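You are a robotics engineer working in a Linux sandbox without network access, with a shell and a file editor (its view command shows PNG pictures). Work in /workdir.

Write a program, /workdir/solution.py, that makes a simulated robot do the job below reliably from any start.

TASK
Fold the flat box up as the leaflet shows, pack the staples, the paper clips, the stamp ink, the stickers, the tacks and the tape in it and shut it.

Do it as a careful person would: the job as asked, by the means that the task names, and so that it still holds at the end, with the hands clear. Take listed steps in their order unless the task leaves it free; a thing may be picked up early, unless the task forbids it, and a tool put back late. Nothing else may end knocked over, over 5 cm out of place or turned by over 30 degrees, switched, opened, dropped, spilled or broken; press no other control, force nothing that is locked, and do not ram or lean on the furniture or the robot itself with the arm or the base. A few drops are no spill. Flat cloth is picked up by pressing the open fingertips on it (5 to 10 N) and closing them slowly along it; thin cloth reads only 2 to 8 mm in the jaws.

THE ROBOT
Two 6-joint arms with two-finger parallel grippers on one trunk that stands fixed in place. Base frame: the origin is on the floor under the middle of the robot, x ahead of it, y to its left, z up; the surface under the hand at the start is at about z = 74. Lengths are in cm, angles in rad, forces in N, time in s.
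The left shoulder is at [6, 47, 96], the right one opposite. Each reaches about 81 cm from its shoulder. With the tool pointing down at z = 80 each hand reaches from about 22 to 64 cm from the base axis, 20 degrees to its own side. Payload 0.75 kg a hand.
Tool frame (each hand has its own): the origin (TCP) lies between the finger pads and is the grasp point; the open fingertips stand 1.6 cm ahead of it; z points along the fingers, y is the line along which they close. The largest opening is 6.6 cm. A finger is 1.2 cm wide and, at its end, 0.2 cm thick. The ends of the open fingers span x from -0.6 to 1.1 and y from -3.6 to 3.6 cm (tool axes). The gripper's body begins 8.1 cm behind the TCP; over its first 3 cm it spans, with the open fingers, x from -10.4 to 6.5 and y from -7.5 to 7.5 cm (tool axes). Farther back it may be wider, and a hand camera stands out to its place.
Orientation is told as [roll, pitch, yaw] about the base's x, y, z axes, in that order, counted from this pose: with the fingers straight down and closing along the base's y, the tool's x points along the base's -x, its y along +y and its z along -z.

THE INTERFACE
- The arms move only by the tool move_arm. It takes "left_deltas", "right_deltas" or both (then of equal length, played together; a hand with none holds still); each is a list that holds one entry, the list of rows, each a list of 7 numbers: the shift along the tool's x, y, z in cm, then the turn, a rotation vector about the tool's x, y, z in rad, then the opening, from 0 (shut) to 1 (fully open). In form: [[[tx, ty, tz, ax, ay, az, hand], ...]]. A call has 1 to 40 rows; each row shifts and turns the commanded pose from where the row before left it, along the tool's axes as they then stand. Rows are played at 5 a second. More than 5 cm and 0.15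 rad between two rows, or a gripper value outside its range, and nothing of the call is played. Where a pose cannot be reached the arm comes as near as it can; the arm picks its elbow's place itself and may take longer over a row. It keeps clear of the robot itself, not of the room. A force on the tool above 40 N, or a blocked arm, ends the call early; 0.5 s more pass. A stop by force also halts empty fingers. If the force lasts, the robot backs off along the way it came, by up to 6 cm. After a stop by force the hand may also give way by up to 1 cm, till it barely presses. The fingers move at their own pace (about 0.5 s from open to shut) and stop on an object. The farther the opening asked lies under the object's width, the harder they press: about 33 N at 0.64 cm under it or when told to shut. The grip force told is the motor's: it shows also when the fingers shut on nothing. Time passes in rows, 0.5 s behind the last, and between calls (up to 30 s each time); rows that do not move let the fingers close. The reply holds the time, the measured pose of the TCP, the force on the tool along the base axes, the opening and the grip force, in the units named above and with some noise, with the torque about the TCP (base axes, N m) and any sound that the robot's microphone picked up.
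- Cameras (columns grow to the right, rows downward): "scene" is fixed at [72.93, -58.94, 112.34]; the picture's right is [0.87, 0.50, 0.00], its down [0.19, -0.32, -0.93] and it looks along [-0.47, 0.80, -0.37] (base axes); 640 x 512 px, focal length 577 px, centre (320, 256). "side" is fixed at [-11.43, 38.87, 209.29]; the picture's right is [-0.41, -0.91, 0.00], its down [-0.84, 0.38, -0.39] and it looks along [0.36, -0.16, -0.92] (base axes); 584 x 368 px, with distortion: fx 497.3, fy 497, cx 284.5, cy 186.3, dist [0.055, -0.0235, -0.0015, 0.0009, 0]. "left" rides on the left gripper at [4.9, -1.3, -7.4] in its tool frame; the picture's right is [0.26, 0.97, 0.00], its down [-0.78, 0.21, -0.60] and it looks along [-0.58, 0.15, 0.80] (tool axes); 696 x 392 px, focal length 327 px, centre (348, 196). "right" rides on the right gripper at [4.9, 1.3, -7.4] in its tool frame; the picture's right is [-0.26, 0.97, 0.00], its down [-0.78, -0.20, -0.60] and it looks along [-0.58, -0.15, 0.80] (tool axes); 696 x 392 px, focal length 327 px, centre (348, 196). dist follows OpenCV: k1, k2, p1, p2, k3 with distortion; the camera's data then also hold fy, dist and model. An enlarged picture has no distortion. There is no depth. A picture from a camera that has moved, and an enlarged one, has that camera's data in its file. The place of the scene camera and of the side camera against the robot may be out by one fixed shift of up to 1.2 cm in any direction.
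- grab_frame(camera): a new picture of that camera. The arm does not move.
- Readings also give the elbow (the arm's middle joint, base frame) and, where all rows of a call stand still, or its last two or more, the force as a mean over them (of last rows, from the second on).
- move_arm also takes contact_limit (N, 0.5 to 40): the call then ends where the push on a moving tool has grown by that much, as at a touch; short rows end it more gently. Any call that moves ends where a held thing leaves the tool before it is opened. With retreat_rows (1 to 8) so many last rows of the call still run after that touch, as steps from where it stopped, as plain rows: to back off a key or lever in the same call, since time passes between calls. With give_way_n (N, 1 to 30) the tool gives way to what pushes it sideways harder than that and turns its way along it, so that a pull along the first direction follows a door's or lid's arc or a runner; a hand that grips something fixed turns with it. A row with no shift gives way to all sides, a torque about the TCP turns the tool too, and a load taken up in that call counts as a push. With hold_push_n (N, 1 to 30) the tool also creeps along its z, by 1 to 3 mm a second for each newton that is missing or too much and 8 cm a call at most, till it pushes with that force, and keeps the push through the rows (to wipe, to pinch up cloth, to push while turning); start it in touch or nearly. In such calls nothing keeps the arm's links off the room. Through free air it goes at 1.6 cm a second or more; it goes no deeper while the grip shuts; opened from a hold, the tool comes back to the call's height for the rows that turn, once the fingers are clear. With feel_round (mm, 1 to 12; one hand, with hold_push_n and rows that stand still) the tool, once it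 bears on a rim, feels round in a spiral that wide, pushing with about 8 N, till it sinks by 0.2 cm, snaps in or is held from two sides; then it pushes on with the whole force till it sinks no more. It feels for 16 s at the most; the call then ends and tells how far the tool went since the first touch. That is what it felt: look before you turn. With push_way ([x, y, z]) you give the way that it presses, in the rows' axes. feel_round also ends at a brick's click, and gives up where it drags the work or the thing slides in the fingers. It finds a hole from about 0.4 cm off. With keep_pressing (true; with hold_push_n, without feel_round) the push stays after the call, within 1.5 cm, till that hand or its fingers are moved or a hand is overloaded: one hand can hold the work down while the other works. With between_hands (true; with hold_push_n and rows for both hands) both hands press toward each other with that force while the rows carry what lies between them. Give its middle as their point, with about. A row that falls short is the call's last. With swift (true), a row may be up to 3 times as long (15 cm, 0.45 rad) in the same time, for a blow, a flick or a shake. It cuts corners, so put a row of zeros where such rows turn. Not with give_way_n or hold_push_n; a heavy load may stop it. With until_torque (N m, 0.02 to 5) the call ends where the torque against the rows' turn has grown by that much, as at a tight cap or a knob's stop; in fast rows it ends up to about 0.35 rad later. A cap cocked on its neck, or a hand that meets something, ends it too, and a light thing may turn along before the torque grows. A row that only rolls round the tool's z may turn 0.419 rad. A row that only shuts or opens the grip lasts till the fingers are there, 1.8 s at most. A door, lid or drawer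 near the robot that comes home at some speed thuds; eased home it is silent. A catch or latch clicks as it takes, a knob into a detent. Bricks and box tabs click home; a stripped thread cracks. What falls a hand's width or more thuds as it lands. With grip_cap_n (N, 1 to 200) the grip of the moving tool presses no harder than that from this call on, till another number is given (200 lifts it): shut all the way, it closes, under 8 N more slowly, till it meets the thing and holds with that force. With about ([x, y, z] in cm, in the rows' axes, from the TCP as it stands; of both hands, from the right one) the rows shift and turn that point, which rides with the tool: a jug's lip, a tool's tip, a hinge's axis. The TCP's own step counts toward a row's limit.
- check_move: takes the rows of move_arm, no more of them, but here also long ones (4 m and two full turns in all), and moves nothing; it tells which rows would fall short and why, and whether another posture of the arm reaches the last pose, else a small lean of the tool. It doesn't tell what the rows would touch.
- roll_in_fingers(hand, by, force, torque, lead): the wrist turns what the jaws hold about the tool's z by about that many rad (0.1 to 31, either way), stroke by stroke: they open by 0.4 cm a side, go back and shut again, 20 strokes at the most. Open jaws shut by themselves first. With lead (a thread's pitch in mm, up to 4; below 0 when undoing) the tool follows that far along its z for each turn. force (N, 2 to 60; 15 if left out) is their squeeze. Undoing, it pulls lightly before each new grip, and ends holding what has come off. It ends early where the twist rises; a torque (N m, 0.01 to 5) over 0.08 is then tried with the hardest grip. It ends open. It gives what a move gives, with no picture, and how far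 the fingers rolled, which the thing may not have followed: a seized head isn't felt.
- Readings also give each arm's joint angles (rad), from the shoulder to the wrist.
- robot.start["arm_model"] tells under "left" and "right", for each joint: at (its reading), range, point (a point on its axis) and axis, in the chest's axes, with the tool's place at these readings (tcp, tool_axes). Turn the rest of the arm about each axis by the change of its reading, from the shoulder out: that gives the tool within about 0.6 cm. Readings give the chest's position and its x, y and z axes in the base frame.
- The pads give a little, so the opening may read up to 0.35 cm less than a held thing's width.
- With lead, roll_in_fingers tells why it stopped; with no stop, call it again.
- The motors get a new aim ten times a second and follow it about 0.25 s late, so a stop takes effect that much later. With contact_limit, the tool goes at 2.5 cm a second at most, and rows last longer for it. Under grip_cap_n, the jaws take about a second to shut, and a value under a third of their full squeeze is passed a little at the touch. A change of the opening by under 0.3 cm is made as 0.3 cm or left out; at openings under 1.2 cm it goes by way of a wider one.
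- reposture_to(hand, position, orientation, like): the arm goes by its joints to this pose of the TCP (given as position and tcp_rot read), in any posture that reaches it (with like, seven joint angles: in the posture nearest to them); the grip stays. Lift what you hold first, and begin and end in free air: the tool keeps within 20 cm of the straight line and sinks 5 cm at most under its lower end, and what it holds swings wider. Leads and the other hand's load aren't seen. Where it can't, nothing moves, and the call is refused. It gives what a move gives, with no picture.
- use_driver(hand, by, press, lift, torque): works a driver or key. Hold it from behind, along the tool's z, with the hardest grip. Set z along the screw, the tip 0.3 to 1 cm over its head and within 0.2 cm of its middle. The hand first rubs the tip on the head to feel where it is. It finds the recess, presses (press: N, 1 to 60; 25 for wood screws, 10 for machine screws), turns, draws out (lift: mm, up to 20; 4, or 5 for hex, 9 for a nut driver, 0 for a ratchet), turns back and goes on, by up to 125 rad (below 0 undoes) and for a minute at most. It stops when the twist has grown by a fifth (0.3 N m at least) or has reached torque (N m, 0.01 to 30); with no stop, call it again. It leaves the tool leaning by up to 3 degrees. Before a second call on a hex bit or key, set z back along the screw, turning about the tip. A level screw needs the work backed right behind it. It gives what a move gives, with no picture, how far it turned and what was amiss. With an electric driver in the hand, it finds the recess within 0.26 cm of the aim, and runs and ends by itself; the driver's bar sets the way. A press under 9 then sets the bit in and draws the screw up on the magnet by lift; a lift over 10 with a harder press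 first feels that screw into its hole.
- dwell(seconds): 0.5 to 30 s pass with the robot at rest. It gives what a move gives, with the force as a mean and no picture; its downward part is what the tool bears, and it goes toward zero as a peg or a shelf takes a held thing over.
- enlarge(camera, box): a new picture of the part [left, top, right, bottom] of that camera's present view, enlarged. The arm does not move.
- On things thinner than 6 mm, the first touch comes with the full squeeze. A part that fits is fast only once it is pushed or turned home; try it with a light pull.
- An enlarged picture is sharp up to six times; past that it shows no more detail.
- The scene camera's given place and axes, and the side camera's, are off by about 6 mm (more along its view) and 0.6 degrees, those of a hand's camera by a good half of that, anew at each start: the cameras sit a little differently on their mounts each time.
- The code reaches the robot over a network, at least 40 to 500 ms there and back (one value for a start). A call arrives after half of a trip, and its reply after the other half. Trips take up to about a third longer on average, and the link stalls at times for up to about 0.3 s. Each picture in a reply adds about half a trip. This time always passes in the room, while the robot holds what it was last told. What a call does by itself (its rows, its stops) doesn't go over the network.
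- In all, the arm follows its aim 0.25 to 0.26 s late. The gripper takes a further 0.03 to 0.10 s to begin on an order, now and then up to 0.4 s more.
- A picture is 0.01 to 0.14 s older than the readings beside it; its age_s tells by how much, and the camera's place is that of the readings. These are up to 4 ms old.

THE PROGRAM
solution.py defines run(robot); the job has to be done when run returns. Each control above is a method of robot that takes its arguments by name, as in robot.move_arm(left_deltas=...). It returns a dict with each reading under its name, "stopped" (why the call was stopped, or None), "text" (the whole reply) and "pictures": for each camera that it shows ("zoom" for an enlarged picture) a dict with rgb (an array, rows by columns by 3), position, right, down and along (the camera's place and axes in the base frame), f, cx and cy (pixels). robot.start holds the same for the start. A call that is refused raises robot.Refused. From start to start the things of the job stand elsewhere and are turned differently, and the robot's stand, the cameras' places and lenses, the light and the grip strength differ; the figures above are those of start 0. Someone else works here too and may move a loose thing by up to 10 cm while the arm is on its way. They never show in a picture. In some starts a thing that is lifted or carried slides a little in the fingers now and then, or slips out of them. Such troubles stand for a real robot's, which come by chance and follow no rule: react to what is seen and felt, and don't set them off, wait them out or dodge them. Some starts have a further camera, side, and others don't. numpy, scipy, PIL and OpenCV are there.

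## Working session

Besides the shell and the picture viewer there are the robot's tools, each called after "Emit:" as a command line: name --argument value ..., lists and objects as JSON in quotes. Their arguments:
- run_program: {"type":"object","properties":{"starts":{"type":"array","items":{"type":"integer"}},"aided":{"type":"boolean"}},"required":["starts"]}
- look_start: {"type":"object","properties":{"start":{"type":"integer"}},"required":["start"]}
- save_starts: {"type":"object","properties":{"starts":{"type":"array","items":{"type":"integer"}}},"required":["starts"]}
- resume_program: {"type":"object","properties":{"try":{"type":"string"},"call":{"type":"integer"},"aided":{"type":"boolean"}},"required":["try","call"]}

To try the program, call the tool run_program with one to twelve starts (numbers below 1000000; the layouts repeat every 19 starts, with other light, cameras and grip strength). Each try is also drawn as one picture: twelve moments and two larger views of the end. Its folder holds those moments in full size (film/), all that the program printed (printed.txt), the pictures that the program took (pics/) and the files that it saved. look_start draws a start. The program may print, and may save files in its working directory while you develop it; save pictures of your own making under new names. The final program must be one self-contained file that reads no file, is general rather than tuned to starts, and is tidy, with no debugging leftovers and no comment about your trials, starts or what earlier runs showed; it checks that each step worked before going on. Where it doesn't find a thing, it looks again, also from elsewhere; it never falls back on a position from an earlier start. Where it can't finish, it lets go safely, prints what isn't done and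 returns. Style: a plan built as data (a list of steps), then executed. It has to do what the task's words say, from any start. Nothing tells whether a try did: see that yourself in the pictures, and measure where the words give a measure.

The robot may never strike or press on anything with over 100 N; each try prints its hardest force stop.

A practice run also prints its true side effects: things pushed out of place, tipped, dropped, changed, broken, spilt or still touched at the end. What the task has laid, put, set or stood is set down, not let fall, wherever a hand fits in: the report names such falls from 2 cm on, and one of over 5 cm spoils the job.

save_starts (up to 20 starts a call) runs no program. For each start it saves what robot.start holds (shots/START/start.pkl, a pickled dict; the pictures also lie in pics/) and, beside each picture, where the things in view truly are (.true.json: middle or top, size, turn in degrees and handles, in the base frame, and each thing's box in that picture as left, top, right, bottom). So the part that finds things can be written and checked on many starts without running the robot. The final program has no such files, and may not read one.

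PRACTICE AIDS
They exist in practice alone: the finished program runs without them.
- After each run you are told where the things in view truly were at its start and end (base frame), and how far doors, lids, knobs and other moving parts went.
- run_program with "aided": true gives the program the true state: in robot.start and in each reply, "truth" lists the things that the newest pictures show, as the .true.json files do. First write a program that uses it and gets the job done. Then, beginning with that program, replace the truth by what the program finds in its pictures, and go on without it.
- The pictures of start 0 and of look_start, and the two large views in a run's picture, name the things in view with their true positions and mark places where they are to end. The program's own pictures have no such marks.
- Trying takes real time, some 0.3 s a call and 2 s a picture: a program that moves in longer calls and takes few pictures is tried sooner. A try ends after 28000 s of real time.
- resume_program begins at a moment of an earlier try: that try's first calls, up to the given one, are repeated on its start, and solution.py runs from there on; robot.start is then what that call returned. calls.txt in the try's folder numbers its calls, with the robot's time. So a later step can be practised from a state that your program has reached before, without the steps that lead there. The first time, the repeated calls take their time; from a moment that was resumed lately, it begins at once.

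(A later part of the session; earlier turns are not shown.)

```bash
cd /workdir; cat src/20_arm.py
```

```text
# ---------------------------------------------------------------- moving an arm

class Trouble(Exception):
    """A step did not work out."""


class Arm:
    """One arm, moved in true coordinates: joint offsets, sag and friction are made up for."""

    push = (np.zeros(3), 0.0)
    squeeze = 200

    def __init__(self, rig, side):
        self.rig, self.side = rig, side
        self.offset = np.zeros(6)
        self.mount = np.zeros(6)
        self.trim = self.sure_trim = np.zeros(6)
        self.way = np.zeros(6)
        self.opening = SPAN
        self.adrift = True
        self.aim = self.read()
        self.goal = self.joints()

    def reading(self, name):
        return self.rig.last[f"{self.side}_{name}"]

    def read(self):
        axes = Rotation.from_euler("xyz", self.reading("tcp_rot")).as_matrix() @ DOWN
        return np.array(self.reading("position"), float), axes

    def joints(self):
        return np.delete(np.array(self.reading("joint angles"), float), 2) + self.offset

    def pose(self):
        return forward(self.side, self.joints())

    def lag(self, q, way):
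        """How far the joints stay behind their aim, under gravity and friction."""
        point, _, elbow, wrist = links(self.side, q)
        out = [np.hypot(*(p - SHOULDER[self.side])[:2]) for p in (elbow, wrist, point)]
        load = 0.105 * out[0] + 0.08 * out[1] + 0.035 * out[2]
        sag = np.array([0, 2.3 * load, 5, 0, 0, 0])
        friction = np.array([5, 5 + 1.05 * load, 8, 3, 2.5, 5])
        return (way * friction - sag) / 1000 - self.trim

    def strain(self, q):
        """How far beyond their place the joints must aim for a finger to push as it should."""
        force, across = self.push
        if not np.any(force):
            return np.zeros(6)
        return force @ tip_jacobian(self.side, q, across) / 100 / STIFFNESS

    def rows(self, joint_path, openings):
        """The rows that take the arm through these true joint angles."""
        rows = []
        for q, opening in zip(joint_path, openings):
            self.way = np.clip(self.way + (q - self.goal) / 0.002, -1, 1)
            aim = q - self.offset + self.lag(q, self.way) + self.strain(q)
            point, axes = forward(self.side, np.clip(aim, LOWEST + 0.003, HIGHEST - 0.003))
            shift, turn = point - self.aim[0], turn_of(self.aim[1].T @ axes)
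            parts = int(max(np.linalg.norm(shift) / 4.9, np.linalg.norm(turn) / 0.148)) + 1
            for part in range(parts):
                now = self.aim[1] @ spin(turn * part / parts)
                rows.append([*map(float, now.T @ shift / parts), *map(float, turn / parts), float(np.clip(opening / SPAN, 0, 1))])
            self.aim, self.goal, self.opening = (point, axes), q, opening
        return rows

    def track(self, poses, step, turn, start=None):
        """Joint angles and openings along straight lines through poses (point, axes[, opening])."""
        q, opening = self.goal if start is None else start, self.opening
        point, axes = forward(self.side, q)
        path, openings = [], []
        for pose in poses:
            wide = pose[2] if len(pose) > 2 else opening
            shift, twist = pose[0] - point, turn_of(axes.T @ pose[1])
            parts = int(max(np.linalg.norm(shift) / step, np.linalg.norm(twist) / turn) - 1e-6) + 1
            share = 0.0
            while share < 1 - 1e-6:
                before = q
                for stride in min(1 / parts, 1 - share) * np.array([1, 0.5, 0.25, 0.1]):
                    q = eased_posture(self.side, point + (share + stride) * shift, axes @ spin((share + stride) * twist), before)
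                    if q is None or abs(q[3] - before[3]) < 0.22:
                        break
                share += stride
                if not within_limits(q) or np.abs(q - before).max() > 1.2:
                    raise Trouble(f"the {self.side} hand cannot reach {np.round(pose[0])}")
                path.append(q)
                openings.append(opening + share * (wide - opening))
            point, axes, opening = pose[0], pose[1], wide
        return path, openings

    def play(self, path, openings, **options):
        self.squeeze = options.pop("grip_cap_n", self.squeeze)
        return self.rig.play({self: self.rows(path, openings)}, grip_cap_n=self.squeeze, **options)

    def move(self, *poses, step=2.5, turn=0.11, **options):
        return self.play(*self.track(poses, step, turn), **options)

    def swing(self, q, opening=None, **options):
        """Goes to joint angles by the straight way in joint space."""
        opening = self.opening if opening is None else opening
        path, last = [], forward(self.side, self.goal)
        for share in np.linspace(0, 1, 121)[1:]:
            here = self.goal + share * (q - self.goal)
            point, axes = forward(self.side, here)
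            if share == 1 or np.linalg.norm(point - last[0]) > 3.2 or np.linalg.norm(turn_of(last[1].T @ axes)) > 0.105:
                path.append(here)
                last = point, axes
        return self.play(path, [opening] * len(path), **options)

    def posture_for(self, poses):
        """The joint angles at the first pose from which all the others can be passed through, or None."""
        found = []
        for q in postures(self.side, *poses[0][:2]):
            try:
                path = self.track(poses, 4.0, 0.2, q)[0]
            except Trouble:
                continue
            if all(within_limits(p, 0.09) for p in path):
                found.append(q)
        return max(found, key=lambda q: q[4]) if found else None

    def effort(self, poses):
        """How far the joints have to turn to begin a path; infinite if it cannot be followed."""
        q = self.posture_for(poses)
        return np.inf if q is None else np.abs(q - self.goal).max() + 10 * (q[4] < 0)

    def begin(self, poses, opening, height):
        """Goes over at a safe height to above the first pose of a path."""
        above = [np.r_[poses[0][0][:2], max(height, poses[0][0][2])], poses[0][1]]
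        q = self.posture_for([above, *poses])
        if q is None:
            raise Trouble(f"the {self.side} hand cannot work at {np.round(poses[0][0])}")
        self.rise(height)
        self.swing(q, opening, grip_cap_n=self.squeeze if opening is None else 200)
        if self.adrift:
            self.rezero()

    def rise(self, height):
        lack = height - forward(self.side, self.goal)[0][2]
        if lack > 0.5:
            self.shift(Z * lack)

    def shift(self, by, **options):
        point, axes = forward(self.side, self.goal)
        return self.move((point + by, axes), **options)

    def grip(self, opening, **options):
        return self.play([self.goal], [opening], **options)

    def hold(self, seconds):
        return self.play([self.goal] * int(5 * seconds), [self.opening] * int(5 * seconds))

    def give(self):
        """How soft the arm is here, against its stiffness at half reach."""
        return max(0.8, (np.hypot(*(forward(self.side, self.goal)[0] - SHOULDER[self.side])[:2]) / 36) ** 2)

    def miss(self):
        return self.pose()[0] - forward(self.side, self.goal)[0]

    def settle(self, tolerance=0.12, tries=3):
        """In free air: corrects the aim until the hand is where it should be."""
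        for _ in range(tries):
            wanted = self.goal - self.joints()
            if np.linalg.norm(self.miss()) < tolerance and np.abs(wanted).max() < 0.012:
                break
            self.trim = self.trim - np.clip(wanted, -0.03, 0.03)
            self.sure_trim = self.sure_trim if self.adrift else self.trim
            self.way = np.where(np.abs(wanted) > 0.003, np.sign(wanted), self.way)
            self.play([self.goal], [self.opening])

    def resync(self):
        """After a stop the aim is where the arm has got to."""
        self.goal, self.aim, self.way = self.joints(), self.read(), np.zeros(6)
        self.adrift = True

    def rezero(self):
        """In free air: tells the controller outright where the aim is."""
        turned = Rotation.from_matrix(self.aim[1] @ DOWN).as_euler("xyz")
        self.rig.last = self.rig.robot.reposture_to(hand=self.side, position=self.aim[0].tolist(), orientation=turned.tolist(),
                                                    like=list(self.reading("joint angles")))
        self.adrift, self.trim = False, self.sure_trim

    def picture(self):
        """The hand camera's picture with the joint readings at which it was taken."""
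        view = View(self.rig.robot.grab_frame(camera=self.side)["pictures"][self.side])
        view.joints = self.joints() - self.offset
        view.opening = self.reading("opening")
        view.point, view.axes = self.camera(view.joints)
        return view

    def camera(self, joints, offset=None, mount=None):
        offset = self.offset if offset is None else offset
        mount = self.mount if mount is None else mount
        point, axes = forward(self.side, joints + offset)
        place, turned = self.rig.hand_camera[self.side]
        return point + axes @ (place + mount[:3]), axes @ spin(mount[3:]) @ turned


class Rig:
    """The robot, its newest readings and its two arms."""

    def __init__(self, robot):
        self.robot, self.last = robot, robot.start
        self.left, self.right = Arm(self, "left"), Arm(self, "right")
        self.hand_camera = {}
        for arm in (self.left, self.right):
            view, (point, axes) = View(robot.start["pictures"][arm.side]), arm.read()
            self.hand_camera[arm.side] = axes.T @ (view.point - point), axes.T @ view.axes

    def play(self, rows, **options):
        """Plays rows of one or both arms; tells whether all of them were reached."""
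        count = max(len(r) for r in rows.values())
        for arm, own in rows.items():
            own += [[0.0] * 6 + [own[-1][6]]] * (count - len(own))
        for first in range(0, count, 40):
            deltas = {f"{arm.side}_deltas": [own[first:first + 40]] for arm, own in rows.items()}
            self.last = self.robot.move_arm(**deltas, **options)
            if self.last["stopped"] or "out of reach" in self.last["text"]:
                for arm in rows:
                    arm.resync()
                return False
        return True

    def together(self, left, right):
        """Takes both hands in step through as many closely set poses."""
        return self.play({arm: arm.rows(*arm.track(poses, 4.0, 0.14)) for arm, poses in ((self.left, left), (self.right, right))})

    def picture(self, camera):
        return View(self.robot.grab_frame(camera=camera)["pictures"][camera])
```

```bash
cd /workdir; cat src/30_view.py src/40_blank.py src/50_survey.py
```

```text
# ---------------------------------------------------------------- pictures

class View:
    """A picture and the camera that took it."""

    def __init__(self, picture):
        self.rgb = np.asarray(picture["rgb"])
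        self.point = np.array(picture["position"], float)
        u, _, v = np.linalg.svd(np.column_stack([picture[k] for k in ("right", "down", "along")]))
        self.axes = u @ v
        self.focal = np.array([picture["f"], picture.get("fy") or picture["f"]], float)
        self.centre = np.array([picture["cx"], picture["cy"]], float) - 0.5
        self.dist = np.zeros(5) if picture.get("dist") is None else np.resize(np.array(picture["dist"], float), 5)
        smooth = cv2.GaussianBlur(self.rgb.astype(np.float32), (0, 0), 0.8)
        total = smooth.sum(2)
        self.light = total / np.percentile(total, 90)
        self.warmth = (smooth[..., 0] - smooth[..., 2]) / (total + 10)

    def project(self, points, camera=None):
        point, axes = camera or (self.point, self.axes)
        local = (points - point) @ axes
        flat = local[..., :2] / np.maximum(local[..., 2:], 0.5)
        if self.dist.any():
            k1, k2, p1, p2, k3 = self.dist
            x, y = flat[..., 0], flat[..., 1]
            r2 = np.minimum(x * x + y * y, 1.0)
            k = 1 + r2 * (k1 + r2 * (k2 + r2 * k3))
            flat = np.stack([x * k + 2 * p1 * x * y + p2 * (r2 + 2 * x * x), y * k + p1 * (r2 + 2 * y * y) + 2 * p2 * x * y], -1)
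        return flat * self.focal + self.centre

    def sample(self, image, pixels):
        return ndimage.map_coordinates(image, [pixels[..., 1], pixels[..., 0]], order=1, cval=np.nan)

    def ahead(self, points):
        return (points - self.point) @ self.axes[:, 2] > 2


# ---------------------------------------------------------------- the box

# The box's own axes: x across it (to its right side), y from the front wall to the lid, z up,
# from the middle of its underside. Each panel: its parent, a point and the way of its crease, its outline.
CARD, TABLE = 0.3, 74.0


def mirrored(half):
    return half + [(-x, y) for x, y in half[::-1]]


PANELS = {
    "base": (None, None, None, mirrored([(10.15, -8.65), (10.15, 8.65)])),
    "front wall": ("base", (0, -8.65), (-1, 0), mirrored([(10.3, -14.05), (10.3, -8.65)])),
    "wall top": ("front wall", (0, -14.05), (-1, 0), mirrored([(9.9, -14.65), (9.9, -14.05)])),
    "inner wall": ("wall top", (0, -14.65), (-1, 0),
                   mirrored([(3.8, -19.8), (4.0, -20.1), (7.2, -20.1), (7.4, -19.8), (9.6, -19.8), (9.9, -14.65)])),
    "back wall": ("base", (0, 8.65), (1, 0), mirrored([(10.2, 8.65), (10.2, 14.05)])),
    "lid": ("back wall", (0, 14.05), (1, 0), mirrored([(9.8, 14.05), (9.8, 30.45)])),
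    "lid flap": ("lid", (0, 30.45), (1, 0), mirrored([(9.25, 30.45), (8.1, 34.95)])),
}
SIDE = [(10.15, -8.4), (15.5, -8.4), (15.5, 8.4), (10.15, 8.4)]
EAR = [(10.45, 8.4), (15.3, 8.4), (15.3, 12.4), (14.35, 14.36), (10.45, 14.36)]
WING = [(9.8, 14.7), (10.6, 14.9), (11.6, 15.5), (12.5, 16.5), (13.5, 18), (14.25, 19.65), (14.25, 28), (9.8, 29.75)]
for hand, s in HANDED.items():
    PANELS[f"{hand} side"] = ("base", (s * 10.15, 0), (0, -s), [(s * x, y) for x, y in SIDE][::s])
    PANELS[f"{hand} lid wing"] = ("lid", (s * 9.7, 0), (0, -s), [(s * x, y) for x, y in WING][::s])
    for end, t in (("front", -1), ("back", 1)):
        PANELS[f"{hand} {end} ear"] = (f"{hand} side", (0, t * 8.25), (t, 0), [(s * x, t * y) for x, y in EAR][::s * t])


def blank_outline(step=0.6):
    """Points along the flat blank's rim, and their outward normals."""
    shapes = [np.array(panel[3], np.float32) for panel in PANELS.values()]
    points, normals = [], []
    for shape in shapes:
        for a, b in zip(shape, np.roll(shape, -1, 0)):
            length = np.linalg.norm(b - a)
            count = int(length / step) if length > 0.8 else 0
            normal = np.array([b[1] - a[1], a[0] - b[0]]) / length
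            for share in (np.arange(count) + 0.5) / max(count, 1):
                point = a + share * (b - a)
                if all(cv2.pointPolygonTest(other, tuple(map(float, point + normal * out)), False) < 0
                       for other in shapes for out in (0.15, 0.5, 0.8)):
                    points.append([*point, CARD])
                    normals.append([*normal, 0])
    return np.array(points), np.array(normals)


RIM, RIM_NORMALS = blank_outline()


class Box:
    """Where the box stands and how far each crease is bent."""

    def __init__(self, x, y, z, yaw):
        self.origin, self.yaw = np.array([x, y, z], float), yaw
        self.bend = dict.fromkeys(list(PANELS)[1:], 0.0)

    @property
    def axes(self):
        return rot(Z, self.yaw)

    def at(self, *point):
        return self.origin + np.squeeze(np.array(point, float)) @ self.axes.T

    def place(self, pose):
        """A pose in the box's axes, told in the robot's."""
        return (self.at(pose[0]), self.axes @ pose[1], *pose[2:])


def rim_matches(view, points, normals, camera, reach):
    """Where the card ends in a picture near each given rim point: which were found, pixels, pixel normals."""
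    pixels = view.project(points, camera)
    way = view.project(points + 0.1 * normals, camera) - pixels
    way /= np.linalg.norm(way, axis=1)[:, None] + 1e-9
    steps = np.arange(-reach - 4, reach + 4.01, 0.5)
    line = pixels[:, None] + steps[:, None] * way[:, None]
    warmth, light = view.sample(view.warmth, line), view.sample(view.light, line)
    drop = np.nan_to_num((warmth[:, 4:-12] - warmth[:, 12:-4]) * (np.minimum(light[:, :-16], light[:, 16:]) > 0.42))
    best, rows = drop.argmax(1), np.arange(len(points))
    near = best[:, None] + 7 + np.arange(-4, 5)
    weight = np.clip(np.nan_to_num(warmth[:, :-2] - warmth[:, 2:])[rows[:, None], near], 0, None) ** 2 + 1e-12
    along = (steps[near + 1] * weight).sum(1) / weight.sum(1)
    found = (drop[rows, best] > 0.06) & ((points - camera[0]) @ camera[1][:, 2] > 3)
    return found, pixels + along[:, None] * way, way


def lock_on_blank(view, box):
    """Matches the blank's rim in a hand camera's picture whose place is known only roughly."""
    points, normals = box.at(RIM), RIM_NORMALS @ box.axes.T
    change = np.zeros(6)

    def camera(x):
        return view.point + x[:3], spin(x[3:]) @ view.axes

    for reach in (45, 30, 20, 12, 6, 4):
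        found, pixels, way = rim_matches(view, points, normals, camera(change), reach)

        def misfit(x):
            gaps = ((view.project(points[found], camera(x)) - pixels[found]) * way[found]).sum(1)
            return np.r_[gaps, x[:3] * 0.5, x[3:] * 5]

        change = least_squares(misfit, change, loss="cauchy", f_scale=max(0.5, reach / 6)).x
    good = np.flatnonzero(found)[np.abs(misfit(change)[:-6]) < 0.8]
    return RIM[good], pixels[good], way[good]


def calibrate(rig, box, matches):
    """Finds both arms' joint offsets and camera mounts, and the blank's place, from matched rims."""
    arms = (rig.left, rig.right)
    start = np.r_[rig.left.offset, rig.left.mount, rig.right.offset, rig.right.mount, box.origin, box.yaw]
    spread = np.tile(np.r_[0.02, 0.015, 0.015, 0.05, 0.05, 0.05, [0.25] * 3, [0.006] * 3], 2)

    def misfit(x):
        blank, own = Box(*x[24:]), dict(zip(arms, x[:24].reshape(2, 2, 6)))
        gaps = [((view.project(blank.at(rim), arm.camera(view.joints, *own[arm])) - pixels) * way).sum(1)
                for arm, view, (rim, pixels, way) in matches]
        return np.r_[np.concatenate(gaps) * 0.3, x[:24] / spread, (x[26] - TABLE) * 5]

    x = least_squares(misfit, start, loss="soft_l1", f_scale=1.0, x_scale=np.r_[spread, 1, 1, 1, 1]).x
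    for arm, (offset, mount) in zip(arms, x[:24].reshape(2, 2, 6)):
        arm.goal, arm.offset, arm.mount = arm.goal + offset - arm.offset, offset, mount
    box.origin, box.yaw = x[24:27], x[27]
    return np.median(np.abs(misfit(x)[:-25])) / 0.3


# ---------------------------------------------------------------- looking round

PARKED = {"left": np.array([32.0, 36.0, 100.0]), "right": np.array([30.0, -36.0, 100.0])}
BODY = np.array([(x, y, z) for x in (-10.4, -2.0, 6.5) for y in (-7.5, 0.0, 7.5) for z in (-8.1, -12.0)])


def look_pose(arm, target, far, axes):
    """The hand pose in which its camera sees a point from so far, above the fingers."""
    place, turned = arm.rig.hand_camera[arm.side]
    return target - far * axes @ turned @ unit([0, -0.25, 1]) - axes @ place, axes


def lookouts(arm, box, count):
    """Postures, as unlike as can be, from which the hand's camera sees much of the flat blank."""
    rim, found = box.at(RIM), []
    place, turned = arm.rig.hand_camera[arm.side]
    for y, far, yaw, pitch, roll in product((-12, -3, 8, 20), (23, 30, 38), range(-90, 121, 30), (-15, 5, 25), (-25, 0, 25)):
        point, axes = look_pose(arm, box.at(0, y, 0), far, rot(Z, yaw) @ rot(Y, pitch) @ rot(X, roll) @ DOWN)
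        q, body = (postures(arm.side, point, axes) or [None])[0], point + BODY @ axes.T
        if not within_limits(q, 0.15) or q[4] < 0.35 or min(point[2], body[:, 2].min()) < box.origin[2] + 9:
            continue
        if not 19 < body[:, 0].min() or body[:, 0].max() > rim[:, 0].max() + 2:
            continue
        local = (rim - point - axes @ place) @ axes @ turned
        seen = (np.abs(local[:, 0]) < local[:, 2]) & (-0.57 * local[:, 2] < local[:, 1]) & (local[:, 1] < 0.25 * local[:, 2])
        found.append((np.sum(30 / local[seen, 2]), q, axes))
    found = sorted(found, key=lambda item: -item[0])[:max(len(found) // 2, count)]
    chosen = found[:1]
    while found and len(chosen) < count:
        chosen.append(max(found, key=lambda item: min(np.linalg.norm(item[2] - other[2]) + np.linalg.norm(item[1][:3] - other[1][:3])
                                                      for other in chosen)))
    tour, left = [arm.goal], [item[1] for item in chosen]
    while left:
        tour.append(left.pop(int(np.argmin([np.abs(q - tour[-1]).max() for q in left]))))
    return tour[1:]


def park(arm):
    arm.rise(PARKED[arm.side][2] - 10)
    arm.swing(postures(arm.side, PARKED[arm.side], DOWN)[0], grip_cap_n=200)
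    if arm.adrift:
        arm.rezero()
```

```bash
cd /workdir; cat src/60_folding.py src/65_front.py src/70_goods.py
```

```text
# ---------------------------------------------------------------- folding flaps

def rest_after(angle):
    """Where a crease springs back to after it has been bent so far."""
    return 0.59 * angle


def cos(degrees):
    return np.cos(np.radians(degrees))


def sin(degrees):
    return np.sin(np.radians(degrees))


class Flap:
    """A flap that rises from a panel lying on the table, and one place along its crease to work at."""

    def __init__(self, box, crease, out, width):
        self.box, self.width = box, width
        self.hinge, self.out = np.array([*crease, 0.0]), np.array([*out, 0.0])
        self.sense, self.press = 1, 16
        self.in_line = unit((box.at(self.hinge) - SHOULDER["left"]) * [1, 1, 0]) @ box.axes @ self.out > cos(22)

    def edge(self, angle, short=0.0):
        """How far out and how high the flap's underside is at its free edge."""
        along, off = self.width - short, CARD / 2
        return np.array([along * cos(angle) + off * sin(angle), off + along * sin(angle) - off * cos(angle)])

    def hand(self, place, lean, across=0.0, opening=None):
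        """The pose with the fingers' end at (out, height), leaning over the parent panel; across > 0 means the inner finger."""
        axes = self.box.axes @ rot(np.cross(self.out, Z), lean) @ frame(-Z, -self.sense * self.out)
        point = self.box.at(self.hinge + place[0] * self.out + place[1] * Z)
        way = unit((by_tip(point, axes, self.sense * across)[0] - SHOULDER["left"]) * [1, 1, 0])
        if self.in_line:
            aside = -np.degrees(np.arctan(np.cross(way, Z) @ axes[:, 2] / (np.cross(way, Z) @ axes[:, 0])))
            axes, point = axes @ rot(Y, aside), point + Z * 0.5 * abs(sin(aside))
        pose = by_tip(point, axes, self.sense * across)
        return pose if opening is None else (*pose, opening)

    def finger(self, arm, which):
        """How far out and how high the inner (1) or the outer (-1) finger's end is."""
        point, axes = arm.pose()
        end = point + axes @ [TIP_X, which * self.sense * arm.reading("opening") / 2, TIP_Z] - self.box.at(self.hinge)
        return np.array([end @ self.box.axes @ self.out, end[2]])

    def choose_sense(self, arm, lean):
        def effort(sense):
            self.sense = sense
            return arm.effort([self.hand((self.width / 2, 7), 0), self.hand((self.width / 2, 0), -5), self.hand((-1.5, 0), lean, 3)])

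        self.sense = min((1, -1), key=effort)

    def straddle(self, arm, angle, doubt):
        """Comes down astride the flap and pins its parent; a raised flap is first drawn in by its edge. Tells where the pin is."""
        reach, height = self.edge(angle)
        wide = SPAN if angle else min(SPAN, reach + 1.3)
        beside = reach - 0.1 * height if angle else reach + (wide - reach) * 0.4
        if angle:
            arm.move(*[self.hand((reach + doubt + 0.3, z), -2, -SPAN / 2, SPAN) for z in (height + 1, 1.0)], grip_cap_n=200)
            self.hinge -= self.out * doubt
        pin = np.array([beside - wide, CARD])
        arm.move(self.hand(pin + [0, 0.6], -2, wide / 2, wide), step=1.5 if angle else 2.5, grip_cap_n=200)
        arm.settle()
        arm.push = (-Z * self.press, self.sense * wide / 4)
        arm.move(self.hand(pin, -2.3, wide / 2), step=0.3)
        self.press = np.clip(self.press + 0.8 * (26 - arm.reading("contact_force")[2]), 12, 24)
        log(tell('press', arm, self), end=' ')
        return np.array([pin[0], np.clip(self.finger(arm, 1)[1], 0, 0.6)])


def lever(arm, flap, angle, doubt, lean=49):
    """One finger holds the parent panel down while the other levers the flap up by its edge; tells how far, or None."""
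    pin = flap.straddle(arm, angle, doubt)
    reach, height = flap.edge(angle)
    least = reach - 1.2
    arm.grip(least, grip_cap_n=8 if angle else 10)
    gap, reached = arm.reading("opening"), None
    if gap > least + 0.5:
        flap.hinge += flap.out * (flap.finger(arm, -1)[0] - reach + 0.1 * height + 0.1)
        log(tell('shut', arm, flap), end=' ')
        pin[0] = flap.finger(arm, 1)[0]
        arm.push = (-Z * (flap.press + 2) - flap.box.axes @ flap.out * (0 if angle else 7), flap.sense * gap / 2)
        shares = np.r_[0, np.linspace(0, 1, 15)[1:] ** 1.3]
        arm.move(*[flap.hand(pin, share * (lean + 2.5) - 2.5, gap / 2 - 0.3 * share) for share in shares], turn=0.147)
        arm.hold(2.5)
        gap, moved = arm.reading("opening"), flap.finger(arm, 1)[0] - pin[0]
        if not angle:
            flap.hinge += flap.out * moved
        else:
            pin[0] += moved
        if gap > least + 0.3 or angle:
            reached = lean + np.degrees(np.arccos(np.clip((gap + 0.5 + pin[0] * cos(lean)) / flap.width, 0, 0.9)) if angle else np.arcsin(-pin[0] * sin(lean) / flap.width))
        log(tell(f'tilt {reached and round(reached)}', arm, flap))
        arm.push, eased = Arm.push, min(gap + 1.0, SPAN)
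        arm.move(flap.hand(pin, lean, gap / 2, gap), flap.hand(pin + [0, 0.3], lean, eased / 2, eased), turn=0.147, grip_cap_n=200)
    arm.push = Arm.push
    arm.move(flap.hand(pin + [1.0, 2.5], 20 if reached else 0, SPAN / 2, SPAN), turn=0.147, grip_cap_n=200)
    return reached


def fold(arm, flap, angle, doubt, to, hold=6):
    """One finger holds the parent panel down while the other folds a raised flap over and lets it come back; tells how far."""
    pin, height = flap.straddle(arm, angle, doubt), flap.edge(angle)[1]

    def between(a):
        edge, face = flap.edge(a) - pin, flap.edge(a, 1.6) - pin
        early = np.degrees(np.arctan2(edge[1], edge[0]) - np.arcsin(min(height * (1 - (a - angle) / 150) / np.linalg.norm(edge), 1)))
        lean = np.clip(np.degrees(np.arctan2(face[1], face[0])), 0, 50)
        lean = np.clip(early, 0, lean) if a < 115 else lean
        across, up = np.array([cos(lean), sin(lean)]), np.array([-sin(lean), cos(lean)])
        points = np.array([flap.edge(a, short) - pin for short in np.linspace(0, flap.width, 40)])
        points = points[points @ up > -0.05]
        gap = min(np.max(points @ across - 0.1 * points @ up) - 0.2, SPAN)
        return flap.hand(pin, lean, gap / 2, gap), edge @ across

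    arc = []
    for a in np.linspace(angle, to, int((to - angle) / 9) + 2)[1:]:
        pose, room = between(a)
        if room < 0.35:
            break
        arc.append(pose)
        reached = a
    arm.push = (-Z * (flap.press + 3), flap.sense * 2.0)
    arm.move(*arc, turn=0.147, step=1.0)
    log(tell(f'over {reached:.0f}', arm, flap), end=' ')
    arm.hold(hold)
    log(tell('held', arm, flap), end=' ')
    arm.push = (-Z * 12, flap.sense * 2.0)
    arm.move(*[between(a)[0] for a in np.linspace(reached, rest_after(reached) - 8, 6)[1:]], turn=0.147, step=1.0)
    log(tell('back', arm, flap))
    arm.push = Arm.push
    arm.move(flap.hand((flap.edge(rest_after(reached))[0] - 0.8, 3), 5, 0, SPAN), flap.hand((0, 7), 0), turn=0.147)
    return reached


def turn_ear(arm, box, s, t, begin=0, to=154):
    """Pinches an ear of a raised side (s: left -1, right 1; t: front -1, back 1) and turns it in."""
    def pose(angle, sense, side=80):
        tilt = rot(Y, s * (90 - side))
        point = [s * 10.15, 0, CARD / 2] + tilt @ [-s * 4.3 * sin(angle), t * (8.25 + 4.3 * cos(angle)), 3.55]
        return box.place(by_tip(point, tilt @ rot(Z, s * t * angle) @ frame(-Z, sense * X)))

    sense = min((1, -1), key=lambda k: arm.effort([pose(a, k) for a in np.linspace(begin, to, 5)]))
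    path = [pose(a, sense) for a in begin + (to - begin) * np.linspace(0, 1, 29)[1:] ** 0.6]
    start = pose(begin, sense, min(box.bend[f"{'left' if s < 0 else 'right'} side"], 88))
    arm.begin([start, *path], 4.5, box.origin[2] + 10)
    arm.move(start)
    arm.grip(0)
    held = arm.reading("opening") > 0.1
    if held:
        arm.move(*path, turn=0.147)
        arm.hold(3)
        say('ear', arm, box)
        arm.move(*[pose(a, sense) for a in np.linspace(to, 90, 7)[1:]], pose(90, sense, 92), turn=0.147)
    arm.grip(3.0)
    arm.rise(box.origin[2] + 10)
    return held


def slide_box(arm, box, x, y, yaw):
    """Pinches a raised side and slides the box to a new place."""
    def pose(share, s, sense):
        there = Box(*(box.origin + share * (np.array([x, y, box.origin[2]]) - box.origin)), box.yaw + share * (yaw - box.yaw))
        return there.place(by_tip((s * 10.2, 0, 3.4), frame(-Z, sense * X)))

    way = min(((s, sense) for s in (1, -1) for sense in (1, -1) if box.bend["left side" if s < 0 else "right side"] > 60), key=lambda k: arm.effort([pose(0, *k), pose(1, *k)]))
    arm.begin([pose(0, *way), pose(1, *way)], 4.5, box.origin[2] + 10)
    arm.move(pose(0, *way))
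    arm.grip(0)
    held = arm.reading("opening") > 0.1
    if held:
        arm.move(*[pose(share, *way) for share in (0.25, 0.5, 0.75, 1)], step=1.5, turn=0.06)
        box.origin[:2], box.yaw = (x, y), yaw
    arm.grip(3.0)
    arm.rise(box.origin[2] + 10)
    return held


# ---------------------------------------------------------------- the double front wall

def hold_down(arm, box, u, v, across, force=18):
    """Presses the open fingers on the box's floor and leaves them there."""
    def pose(z):
        return box.place(by_tip((u, v, z), frame(-Z, across)))

    arm.begin([pose(CARD)], SPAN, box.origin[2] + 10)
    arm.move(pose(CARD + 0.7))
    arm.push = (-Z * force, 0.0)
    arm.move(pose(CARD), step=0.3)
    arm.push = Arm.push


def on_inner_wall(wall, bend, radius):
    """How far out and how high a spot on the inner wall's outer face is."""
    top, way = wall + bend / 2, wall + bend
    return np.array([5.4 * cos(wall) + 0.6 * cos(top) + radius * cos(way) + CARD / 2 * sin(way),
                     CARD / 2 + 5.4 * sin(wall) + 0.6 * sin(top) + radius * sin(way) - CARD / 2 * cos(way)])


def roll_path(box, u, lean):
    """The poses in which a leaning hand scoops up the front wall and rolls the inner wall over the ears."""
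    wall = Flap(box, (u, -8.65), (0, -1), 5.4)
    wall.sense = -1
    edge = on_inner_wall(0, 20, 5.15)[0]
    path = [wall.hand(place, -lean, 0, 0) for place in ((edge + 1.5, 2.0), (edge + 1.2, 0.45), (edge - 0.5, 0.45))]
    for state in ((12, 38, 4.0), (30, 48, 3.8), (50, 58, 3.6), (68, 68, 3.5), (80, 80, 3.4), (83, 100, 3.2), (84, 120, 3.0), (85, 135, 2.8)):
        place = on_inner_wall(*state)
        gap = (0.9 - place[0]) / cos(lean) if state[0] > 75 else max(0.0, min(state[0] - 30, 40) / 10)
        path.append(wall.hand(place, -lean, gap / 2, gap))
    return path


# ---------------------------------------------------------------- the lid

def on_lid(wall, bend, along, depth=0.0):
    """Where a spot is (y, z) that lies so far along the lid from its crease and so far off its middle plane, inwards."""
    way = wall + bend
    return np.array([8.65 + 5.4 * cos(wall) + along * cos(way) - depth * sin(way),
                     CARD / 2 + 5.4 * sin(wall) + along * sin(way) + depth * cos(way)])


def behind_lid(box, wall, bend, lean, u=0.0, sense=-1, short=2.5):
    """The pose of a shut hand that carries the lid from behind: by its edge at first, then on its face."""
    way = max(90 - lean, wall + bend)
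    place = on_lid(wall, bend, 16.5, -CARD / 2) - short * np.array([cos(way), sin(way)]) + 0.6 * np.array([cos(lean), -sin(lean)]) * sin(way)
    return box.place(by_tip((u, place[0], max(place[1], 0.8)), rot(X, -lean) @ frame(-Z, sense * X)))


def on_wing(box, s, lift, sense):
    """The pose that pinches a wing's far end while the lid is lifted so far."""
    tilt, hinge = rot(X, lift), np.array([0, 8.65, CARD / 2])
    inward = rot(Y, -s * 7)
    point = hinge + tilt @ ([s * 9.7, 25.0 - 8.65, 0] + inward @ [0, 0, 2.4])
    return box.place(by_tip(point, tilt @ inward @ rot(X, -20) @ frame(-Z, sense * X)))


def on_side(box, s, back=0.0):
    """The pose that pinches a side near the front, leaning out of the lid's way."""
    axes = rot(X, 45) @ frame(-Z, X)
    return box.place(by_tip(np.array([s * 10.2, -3.0, 3.8]) - back * axes[:, 2], axes))


def from_front(box, place, sense):
    """The pose of a shut hand that leans out of the lid's way, its end at (y, z)."""
    return (*box.place(by_tip((0, *place), rot(X, 48) @ frame(-Z, sense * Y))), 0)


def on_flap(lid, bend):
    """A spot (y, z) on the outside of the lid's flap."""
    way = 90 + lid + bend
    return on_lid(90, lid, 16.4) + 3.0 * np.array([cos(way), sin(way)]) + 0.3 * np.array([sin(way), -cos(way)])


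def astride_lid(box, wall, bend, sense):
    """The pose of an open hand with one finger on the lid and the other behind the back wall."""
    lean, place = np.interp(wall + bend, (65, 140), (50, 35)), on_lid(wall, bend, 5.5, -CARD / 2)
    place[0] = max(place[0], 3.6)
    return (*box.place(by_tip((0, *place), rot(X, -lean) @ frame(-Z, sense * Y), -sense * SPAN / 2)), SPAN)


# ---------------------------------------------------------------- the goods

# Length, width, height, and the place in the box.
GOODS = {
    "staples": ((5.0, 2.8, 1.8), (5.6, -2.9)),
    "paper clips": ((5.4, 3.6, 2.0), (-5.4, -2.5)),
    "stamp ink": ((5.6, 2.6, 2.6), (0.0, 3.3)),
    "stickers": ((4.0, 4.0, 1.8), (5.8, 2.6)),
    "tacks": ((4.2, 3.2, 2.0), (-5.9, 3.0)),
    "tape": ((4.2, 4.2, 1.8), (0.2, -2.2)),
}


def grasp(place, yaw, lean, back=0.0):
    """The pose that holds a thing standing at a place across its width, leaning along its length; or so far back from it."""
    axes = rot(Z, yaw) @ rot(Y, lean) @ DOWN
    return by_tip(place + Z * (0.5 + 0.7 * abs(sin(lean))) + (0.4 * abs(sin(lean)) - back) * axes[:, 2] * [1, 1, back > 0], axes)


def take(arm, place, yaw, lean, width):
    arm.begin([grasp(place, yaw, lean, 6), grasp(place, yaw, lean)], min(width + 2.4, SPAN), place[2] + 9)
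    arm.move(grasp(place, yaw, lean, 4))
    arm.settle()
    arm.move(grasp(place, yaw, lean), step=1.5)
    arm.grip(0, grip_cap_n=20)
    arm.rise(place[2] + 4)


def put(arm, place, yaw, lean, width, height):
    pose = grasp(place, yaw, lean)
    arm.begin([pose], None, height)
    arm.move((pose[0] + Z * 1.0, pose[1]))
    arm.settle()
    arm.move(pose, step=0.4)
    arm.grip(width + 0.9)
    arm.move(grasp(place, yaw, lean, 4))
    arm.rise(height)
```

```bash
cd /workdir; cat dev.py; echo ------; cat exp.py; echo ------; cat tools.py model.py tmp/dry.py
```

```text
# ---- dev helpers
import pickle, time
np.set_printoptions(precision=2,suppress=True,linewidth=220)
def log(*a,**k):
    with open('log.txt','a') as f: print(*a,file=f,**k)
TRUTH={}; LAST={}
SHORT={'front wall':'FW','wall top':'WT','inner wall':'IW','back wall':'BW','lid':'LID','lid flap':'FLAP','left side':'LS','right side':'RS','left front ear':'LFE','right front ear':'RFE','left back ear':'LBE','right back ear':'RBE','left lid wing':'LW','right lid wing':'RW'}
def truth(r):
    for t in r.get('truth') or []: TRUTH[t['name']]=t
    return {t['name']:t for t in r.get('truth') or []}
def true_box(r):
    truth(r); t=TRUTH['flat box']; yaw=t['yaw']
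    ps=[(t2['pivot'],PANELS[n[9:]][1]) for n,t2 in truth(r).items() if n[9:] in ('front wall','back wall','left side','right side') ]
    if ps and abs(t['tilt'])<2:
        ys=[]
        for P,p in ps:
            d=np.array(P[:2])-t['centre'][:2]; ys.append((np.degrees(np.arctan2(d[1],d[0])-np.arctan2(p[1],p[0]))-yaw+180)%360-180)
        yaw+=np.clip(np.mean(ys),-0.5,0.5)
    b=Box(t['centre'][0],t['centre'][1],74.0,yaw)
    for n,t2 in TRUTH.items():
        if isinstance(t2,dict) and 'now' in t2: b.bend[n[9:]]=t2['now']
    return b
def say(tag,arm,box=None):
    r=arm.rig.last; T=truth(r); p,R=arm.pose(); tip=p+R@[TIP_X,0,TIP_Z]
    if box is not None: tip=box.axes.T@(tip-box.origin)
    b=T.get('flat box'); extra=[l for l in r['text'].split('\n') if not l.startswith(('t:','left_','right_','chest','stops so far','left joints','right joints'))]
    D=arm.rig.robot; n=''
    if isinstance(D,Dev): D.mark(); n=f'#{D.n} '
    log(f"{n}{tag} t={r['t']:.0f} {arm.side[0]} tip={tip} miss={np.round(arm.miss(),1)} F={np.round(arm.reading('contact_force')).astype(int)} o={arm.reading('opening'):.2f}/{arm.reading('grip_force'):.0f}",
        b and f"box={b['centre'][0]},{b['centre'][1]},{b['yaw']:.0f},{b['tilt']:.0f}",' '.join(f"{SHORT[n[9:]]}={t['now']:.0f}" for n,t in T.items() if 'now' in t and abs(t['now']-LAST.get(n,0))>0.9),*['>>'+e[:150] for e in extra])
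    for n,t in T.items():
        if 'now' in t and abs(t['now']-LAST.get(n,0))>0.9: LAST[n]=t['now']
def zoom(rig,cam,P,half):
    v=TRUTH.get(cam) or rig.picture(cam); u=v.project(np.array(P,float)); H,W=v.rgb.shape[:2]
    w=half*v.focal[0]/((np.array(P)-v.point)@v.axes[:,2]); h=w*H/W
    u=np.clip(u,[w,h],[W-w,H-h])
    return rig.robot.enlarge(camera=cam,box=[int(max(0,u[0]-w)),int(max(0,u[1]-h)),int(min(W,u[0]+w)),int(min(H,u[1]+h))])['pictures']['zoom']['rgb']
def save_state(rig,name='state.pkl',**more):
    pickle.dump(dict(arms={a.side:{k:v for k,v in a.__dict__.items() if k!='rig'} for a in (rig.left,rig.right)},cam=rig.hand_camera,**more),open(name,'wb'))
def load_state(robot,path):
    S=pickle.load(open('/workdir/runs/'+path,'rb'))
    rig=Rig.__new__(Rig); rig.robot,rig.last,rig.hand_camera=robot,robot.start,S['cam']
    for side in ('left','right'):
        a=Arm.__new__(Arm); a.__dict__.update(S['arms'][side]); a.rig=rig; setattr(rig,side,a)
    box=Box(0,0,0,0); box.__dict__.update(S['box'])
    return rig,box,S
import copy, glob as _glob
class Dev:
    """Counts calls and keeps the program's state after each, for resuming."""
    def __init__(s,robot,n=0): s.__dict__.update(r=robot,n=n,keep={},states={},rig=None)
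    def __getattr__(s,k):
        f=getattr(s.r,k)
        if k in ('start','Refused'): return f
        def g(**a):
            s.n+=1
            r=f(**a)
            if r.get('stopped'): log(f'   ## {s.n}: STOP',r['stopped'])
            for l in r.get('text','').split('\n'):
                if any(w in l.lower() for w in ('heard','out of reach','stopped')): log(f'   ## {s.n}:',l[:200])
            if k=='move_arm' and s.rig is not None and not r['stopped']:
                for arm in (s.rig.left,s.rig.right):
                    if arm.side+'_deltas' in a:
                        q=np.delete(np.array(r[arm.side+'_joint angles']),2)
                        with open('strain.txt','a') as fh: print(HANDED[arm.side],int(arm.adrift),*q,*nearest_posture(arm.side,*arm.aim,q),*r[arm.side+'_contact_force'],*r[arm.side+'_torque'],file=fh)
            return r
        return g
    def snap(s): pass
    def mark(s):
        rig=s.rig
        s.states[s.n]=pickle.dumps(dict(arms={a.side:{k:v for k,v in a.__dict__.items() if k!='rig'} for a in (rig.left,rig.right)},cam=rig.hand_camera,
            keep={k:(v.__dict__ if isinstance(v,Box) else v) for k,v in s.keep.items()},truth={k:v for k,v in TRUTH.items() if isinstance(v,dict)}))
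        pickle.dump(s.states,open('states.pkl','wb'))
def resume(robot,tr,n):
    S=pickle.loads(pickle.load(open(_glob.glob(f'/workdir/runs/{tr}*/states.pkl')[0],'rb'))[n])
    D=Dev(robot,n); rig=Rig.__new__(Rig); rig.robot,rig.last,rig.hand_camera=D,robot.start,S['cam']; D.rig=rig
    for side in ('left','right'):
        a=Arm.__new__(Arm); a.__dict__.update(S['arms'][side]); a.rig=rig; setattr(rig,side,a); a.__dict__.setdefault('sure_trim',a.trim)
    box=Box(0,0,0,0); box.__dict__.update(S['keep']['box']); D.keep=dict(S['keep'],box=box); TRUTH.update(S['truth'])
    return rig,box
def sync(rig):
    K=rig.robot.keep; tb=true_box(rig.last); box=K['box']
    box.origin=K['T'][0]+K['T'][1]@(tb.origin-K['T'][2]); box.yaw=tb.yaw+K['T'][3]; box.bend=tb.bend
def tie(rig,box):
    tb=true_box(rig.last); rig.robot.keep.update(box=box,T=(box.origin.copy(),rot(Z,box.yaw-tb.yaw),tb.origin.copy(),box.yaw-tb.yaw))
def prologue(robot):
    D=Dev(robot); rig=Rig(D); D.rig=rig; L,R=rig.left,rig.right
    box=true_box(robot.start); tb=true_box(robot.start)
    park(R); M=[]
    for arm in (L,R):
        for q in lookouts(arm,box,6):
            arm.swing(q,SPAN)
            if arm.adrift: arm.rezero()
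            v=arm.picture(); m=lock_on_blank(v,box); M.append((arm,v,m))
            e=calibrate(rig,box,M)
        park(arm)
    for arm in (L,R): log(round(e,2),np.degrees(arm.offset),arm.mount[:3],np.degrees(arm.mount[3:]),box.origin,round(box.yaw,1))
    pickle.dump([(a.side,v.joints,m) for a,v,m in M],open('matches.pkl','wb'))
    log('true',tb.origin,tb.yaw)
    tie(rig,box); say('== calibrated',L,box)
    return rig,box
def tell(tag,arm,flap):
    E=[flap.finger(arm,w) for w in (1,-1)]; T=truth(arm.rig.last); t=T.get('flat box '+flap.name); b=T.get('flat box')
    tilt=np.degrees(np.arctan2(*(E[1]-E[0])[::-1])); h=''
    if b:
        K=arm.rig.robot.keep; o=K['T'][0]+K['T'][1]@(np.r_[b['centre'][:2],74]-K['T'][2])
        h=f" h={(o+flap.box.axes@flap.hinge0-flap.box.at(flap.hinge))@flap.box.axes@flap.out:.1f}"
    return f"| {tag} in={E[0][0]:.1f},{E[0][1]:.2f} o={arm.reading('opening'):.2f} t={tilt:.0f} F={arm.reading('contact_force')[2]:.0f} g={arm.reading('grip_force'):.0f} a={t and round(t['now'])}{h}"+(' STOP' if arm.adrift else '')
FLAPS={'left side':((-10.15,0),(-1,0),5.35),'right side':((10.15,0),(1,0),5.35),'inner wall':((0,-14.65),(0,-1),5.15),'lid flap':((0,30.45),(0,1),4.5),'left lid wing':((-9.7,23),(-1,0),4.55),'right lid wing':((9.7,23),(1,0),4.55)}
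def flap_of(box,name):
    f=Flap(box,*FLAPS[name]); f.name=name; f.hinge0=f.hinge.copy(); return f
def raise_flap(rig,box,name,enough,to=154):
    L=rig.left; f=flap_of(box,name); f.choose_sense(L,49); sense,press=f.sense,16
    L.begin([f.hand((f.width/2,7),0),f.hand((f.width/2,0),-5),f.hand((-1.5,0),49,3)],SPAN,box.origin[2]+8)
    for k in range(6):
        a=box.bend[name]; f=flap_of(box,name); f.sense,f.press=sense,press
        if a>=enough: break
        if a<30: lever(L,f,a if a>12 else 0,0.4)
        else: fold(L,f,a,0.4,to)
        press=f.press; sync(rig)
    L.move(f.hand((f.width/2,7),0),turn=0.147); say('== '+name,L,box); sync(rig)
def handzoom(arm,P,half):
    rig=arm.rig
    if 'hv'+arm.side not in TRUTH: TRUTH['hv'+arm.side]=arm.picture()
    p,R=arm.camera(arm.joints()-arm.offset); v=TRUTH['hv'+arm.side]
    u=v.project(np.array(P),(p,R)); H,W=v.rgb.shape[:2]; w=half*v.focal[0]/((P-p)@R[:,2]); h=w*H/W
    u=np.clip(u,[w,h],[W-w,H-h])
    rig.robot.enlarge(camera=arm.side,box=[int(max(0,u[0]-w)),int(max(0,u[1]-h)),int(min(W,u[0]+w)),int(min(H,u[1]+h))])
def true_good(rig,name):
    truth(rig.last); K=rig.robot.keep; t=TRUTH[name]
    return K['T'][0]+K['T'][1]@(np.r_[t['centre'][:2],t['foot_top_z'][0]]-K['T'][2]),t['yaw']+K['T'][3]
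------
def run(robot):
    rig,box=resume(robot,'085',526); L,R=rig.left,rig.right; z0=box.origin[2]
    rs=1 if R.pose()[1][1,1]>0 else -1; ls=1 if L.pose()[1][1,1]>0 else -1
    R.move(*[from_front(box,on_flap(68,b),rs) for b in (60,75,90,102,113)],step=0.5); say('in',R,box)
    for A in ((68,73),(73,77),(77,81)):
        a=np.linspace(*A,5)[1:]
        rig.together([astride_lid(box,90,k+1,ls) for k in a],[from_front(box,np.maximum(on_flap(k,113),[-9,6.4]).clip(None,[-6.9,99]),rs) for k in a]); say(f'{A}',R,box)
    zoom(rig,'scene',box.at(0,0,6),16)
    R.move(from_front(box,(-12,9),rs)); say('R off',R,box)
    L.move(astride_lid(box,90,95,ls),step=0.4); say('home',L,box); L.hold(3)
    L.move(astride_lid(box,90,50,ls)); L.rise(z0+15); say('== up',L,box); L.hold(20); say('== later',L,box)
    zoom(rig,'scene',box.at(0,0,4),16)
------
import json, cv2, numpy as np, glob, sys, os
sys.path.insert(0,'/workdir')
def load(path):
    p=json.load(open(path[:-4]+'.json'))
    for k in ('position','right','down','along'): p[k]=np.array(p[k],float)
    p['rgb']=cv2.imread(path)[:,:,::-1].copy(); return p
def bright(im,g=0.7):
    im=im.astype(float); im=im/np.percentile(im,99.5); return (np.clip(im,0,1)**g*255).astype('uint8')
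def sheet(ims,cols,w,out='/workdir/tmp/a.png'):
    ims=[cv2.resize(i,(w,int(w*i.shape[0]/i.shape[1])),interpolation=cv2.INTER_AREA if w<i.shape[1] else cv2.INTER_CUBIC) for i in ims]
    while len(ims)%cols: ims.append(np.zeros_like(ims[-1]))
    rows=[]
    for i in range(0,len(ims),cols):
        h=max(j.shape[0] for j in ims[i:i+cols])
        rows.append(np.hstack([cv2.copyMakeBorder(j,0,h-j.shape[0],0,0,0) for j in ims[i:i+cols]]))
    cv2.imwrite(out,np.vstack(rows))
def mirror(half): return half+[(-u,v) for u,v in half[::-1]]
PANELS={
 'base':(None,None,None,mirror([(10.15,-8.65),(10.15,8.65)])),
 'front wall':('base',(0,-8.65),(-1,0),mirror([(10.3,-14.05),(10.3,-8.65)])),
 'wall top':('front wall',(0,-14.05),(-1,0),mirror([(9.9,-14.65),(9.9,-14.05)])),
 'inner wall':('wall top',(0,-14.65),(-1,0),mirror([(3.8,-19.8),(4.0,-20.1),(7.2,-20.1),(7.4,-19.8),(9.6,-19.8),(9.9,-14.65)])),
 'back wall':('base',(0,8.65),(1,0),mirror([(10.2,8.65),(10.2,14.05)])),
 'lid':('back wall',(0,14.05),(1,0),mirror([(9.8,14.05),(9.8,30.45)])),
 'lid flap':('lid',(0,30.45),(1,0),mirror([(9.25,30.45),(8.1,34.95)])),
}
for n,s in (('left',-1),('right',1)):
    PANELS[n+' side']=('base',(s*10.15,0),(0,-s),[(s*u,v) for u,v in [(10.15,-8.4),(15.5,-8.4),(15.5,8.4),(10.15,8.4)]][::s])
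    for e,t in (('front',-1),('back',1)):
        PANELS[f'{n} {e} ear']=(n+' side',(0,t*8.25),(t,0),[(s*u,t*v) for u,v in [(10.45,8.4),(15.3,8.4),(15.3,12.4),(14.35,14.36),(10.45,14.36)]][::s*t])
    PANELS[n+' lid wing']=('lid',(s*9.7,0),(0,-s),[(s*u,v) for u,v in [(9.8,14.7),(10.6,14.9),(11.6,15.5),(12.5,16.5),(13.5,18),(14.25,19.65),(14.25,28),(9.8,29.75)]][::s])
def panel_frames(ang):
    T={'base':(np.eye(3),np.zeros(3))}
    for n,(par,piv,ax,_) in PANELS.items():
        if par is None: continue
        R=rot(ax+(0,),ang.get(n,0.)); p=np.array(piv+(0.,)); Rp,tp=T[par]
        T[n]=(Rp@R,tp+Rp@(p-R@p))
    return T
import sys; sys.path.insert(0,'/workdir')
from solution import *
import solution, pickle
class DryRobot:
    def __init__(s): s.start=pickle.load(open('/workdir/shots/11/start.pkl','rb'))
def dry_rig():
    rig=Rig(DryRobot()); rig.paths=[]
    return rig
if __name__=='__main__':
    rig=dry_rig(); L=rig.left
    import time
    for yaw in (-30,-22,-15,-8,0,8,15,25):
      for name in ('right lid wing','right side'):
        box=Box(38.8,21.9,74,yaw); f=flap_of(box,name); out=[]
        for sense in (1,-1):
            f.sense=sense; P=[f.hand((-2,0),l,2) for l in (0,25,50,15,50,0)]
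            t=time.time(); q=L.posture_for(P)
            if q is None: out.append('none'); continue
            path=np.array(L.track(P,2.5,0.147,q)[0]); out.append(f.in_line); out.append(f"n={len(path)} q4 {path[:,3].min():.2f}..{path[:,3].max():.2f} q5 {path[:,4].min():.2f} q6 {path[:,5].min():.2f}..{path[:,5].max():.2f} j={np.abs(np.diff(path,axis=0)).max():.2f} {time.time()-t:.2f}s")
        print(yaw,name,*out,sep=' | ')
```

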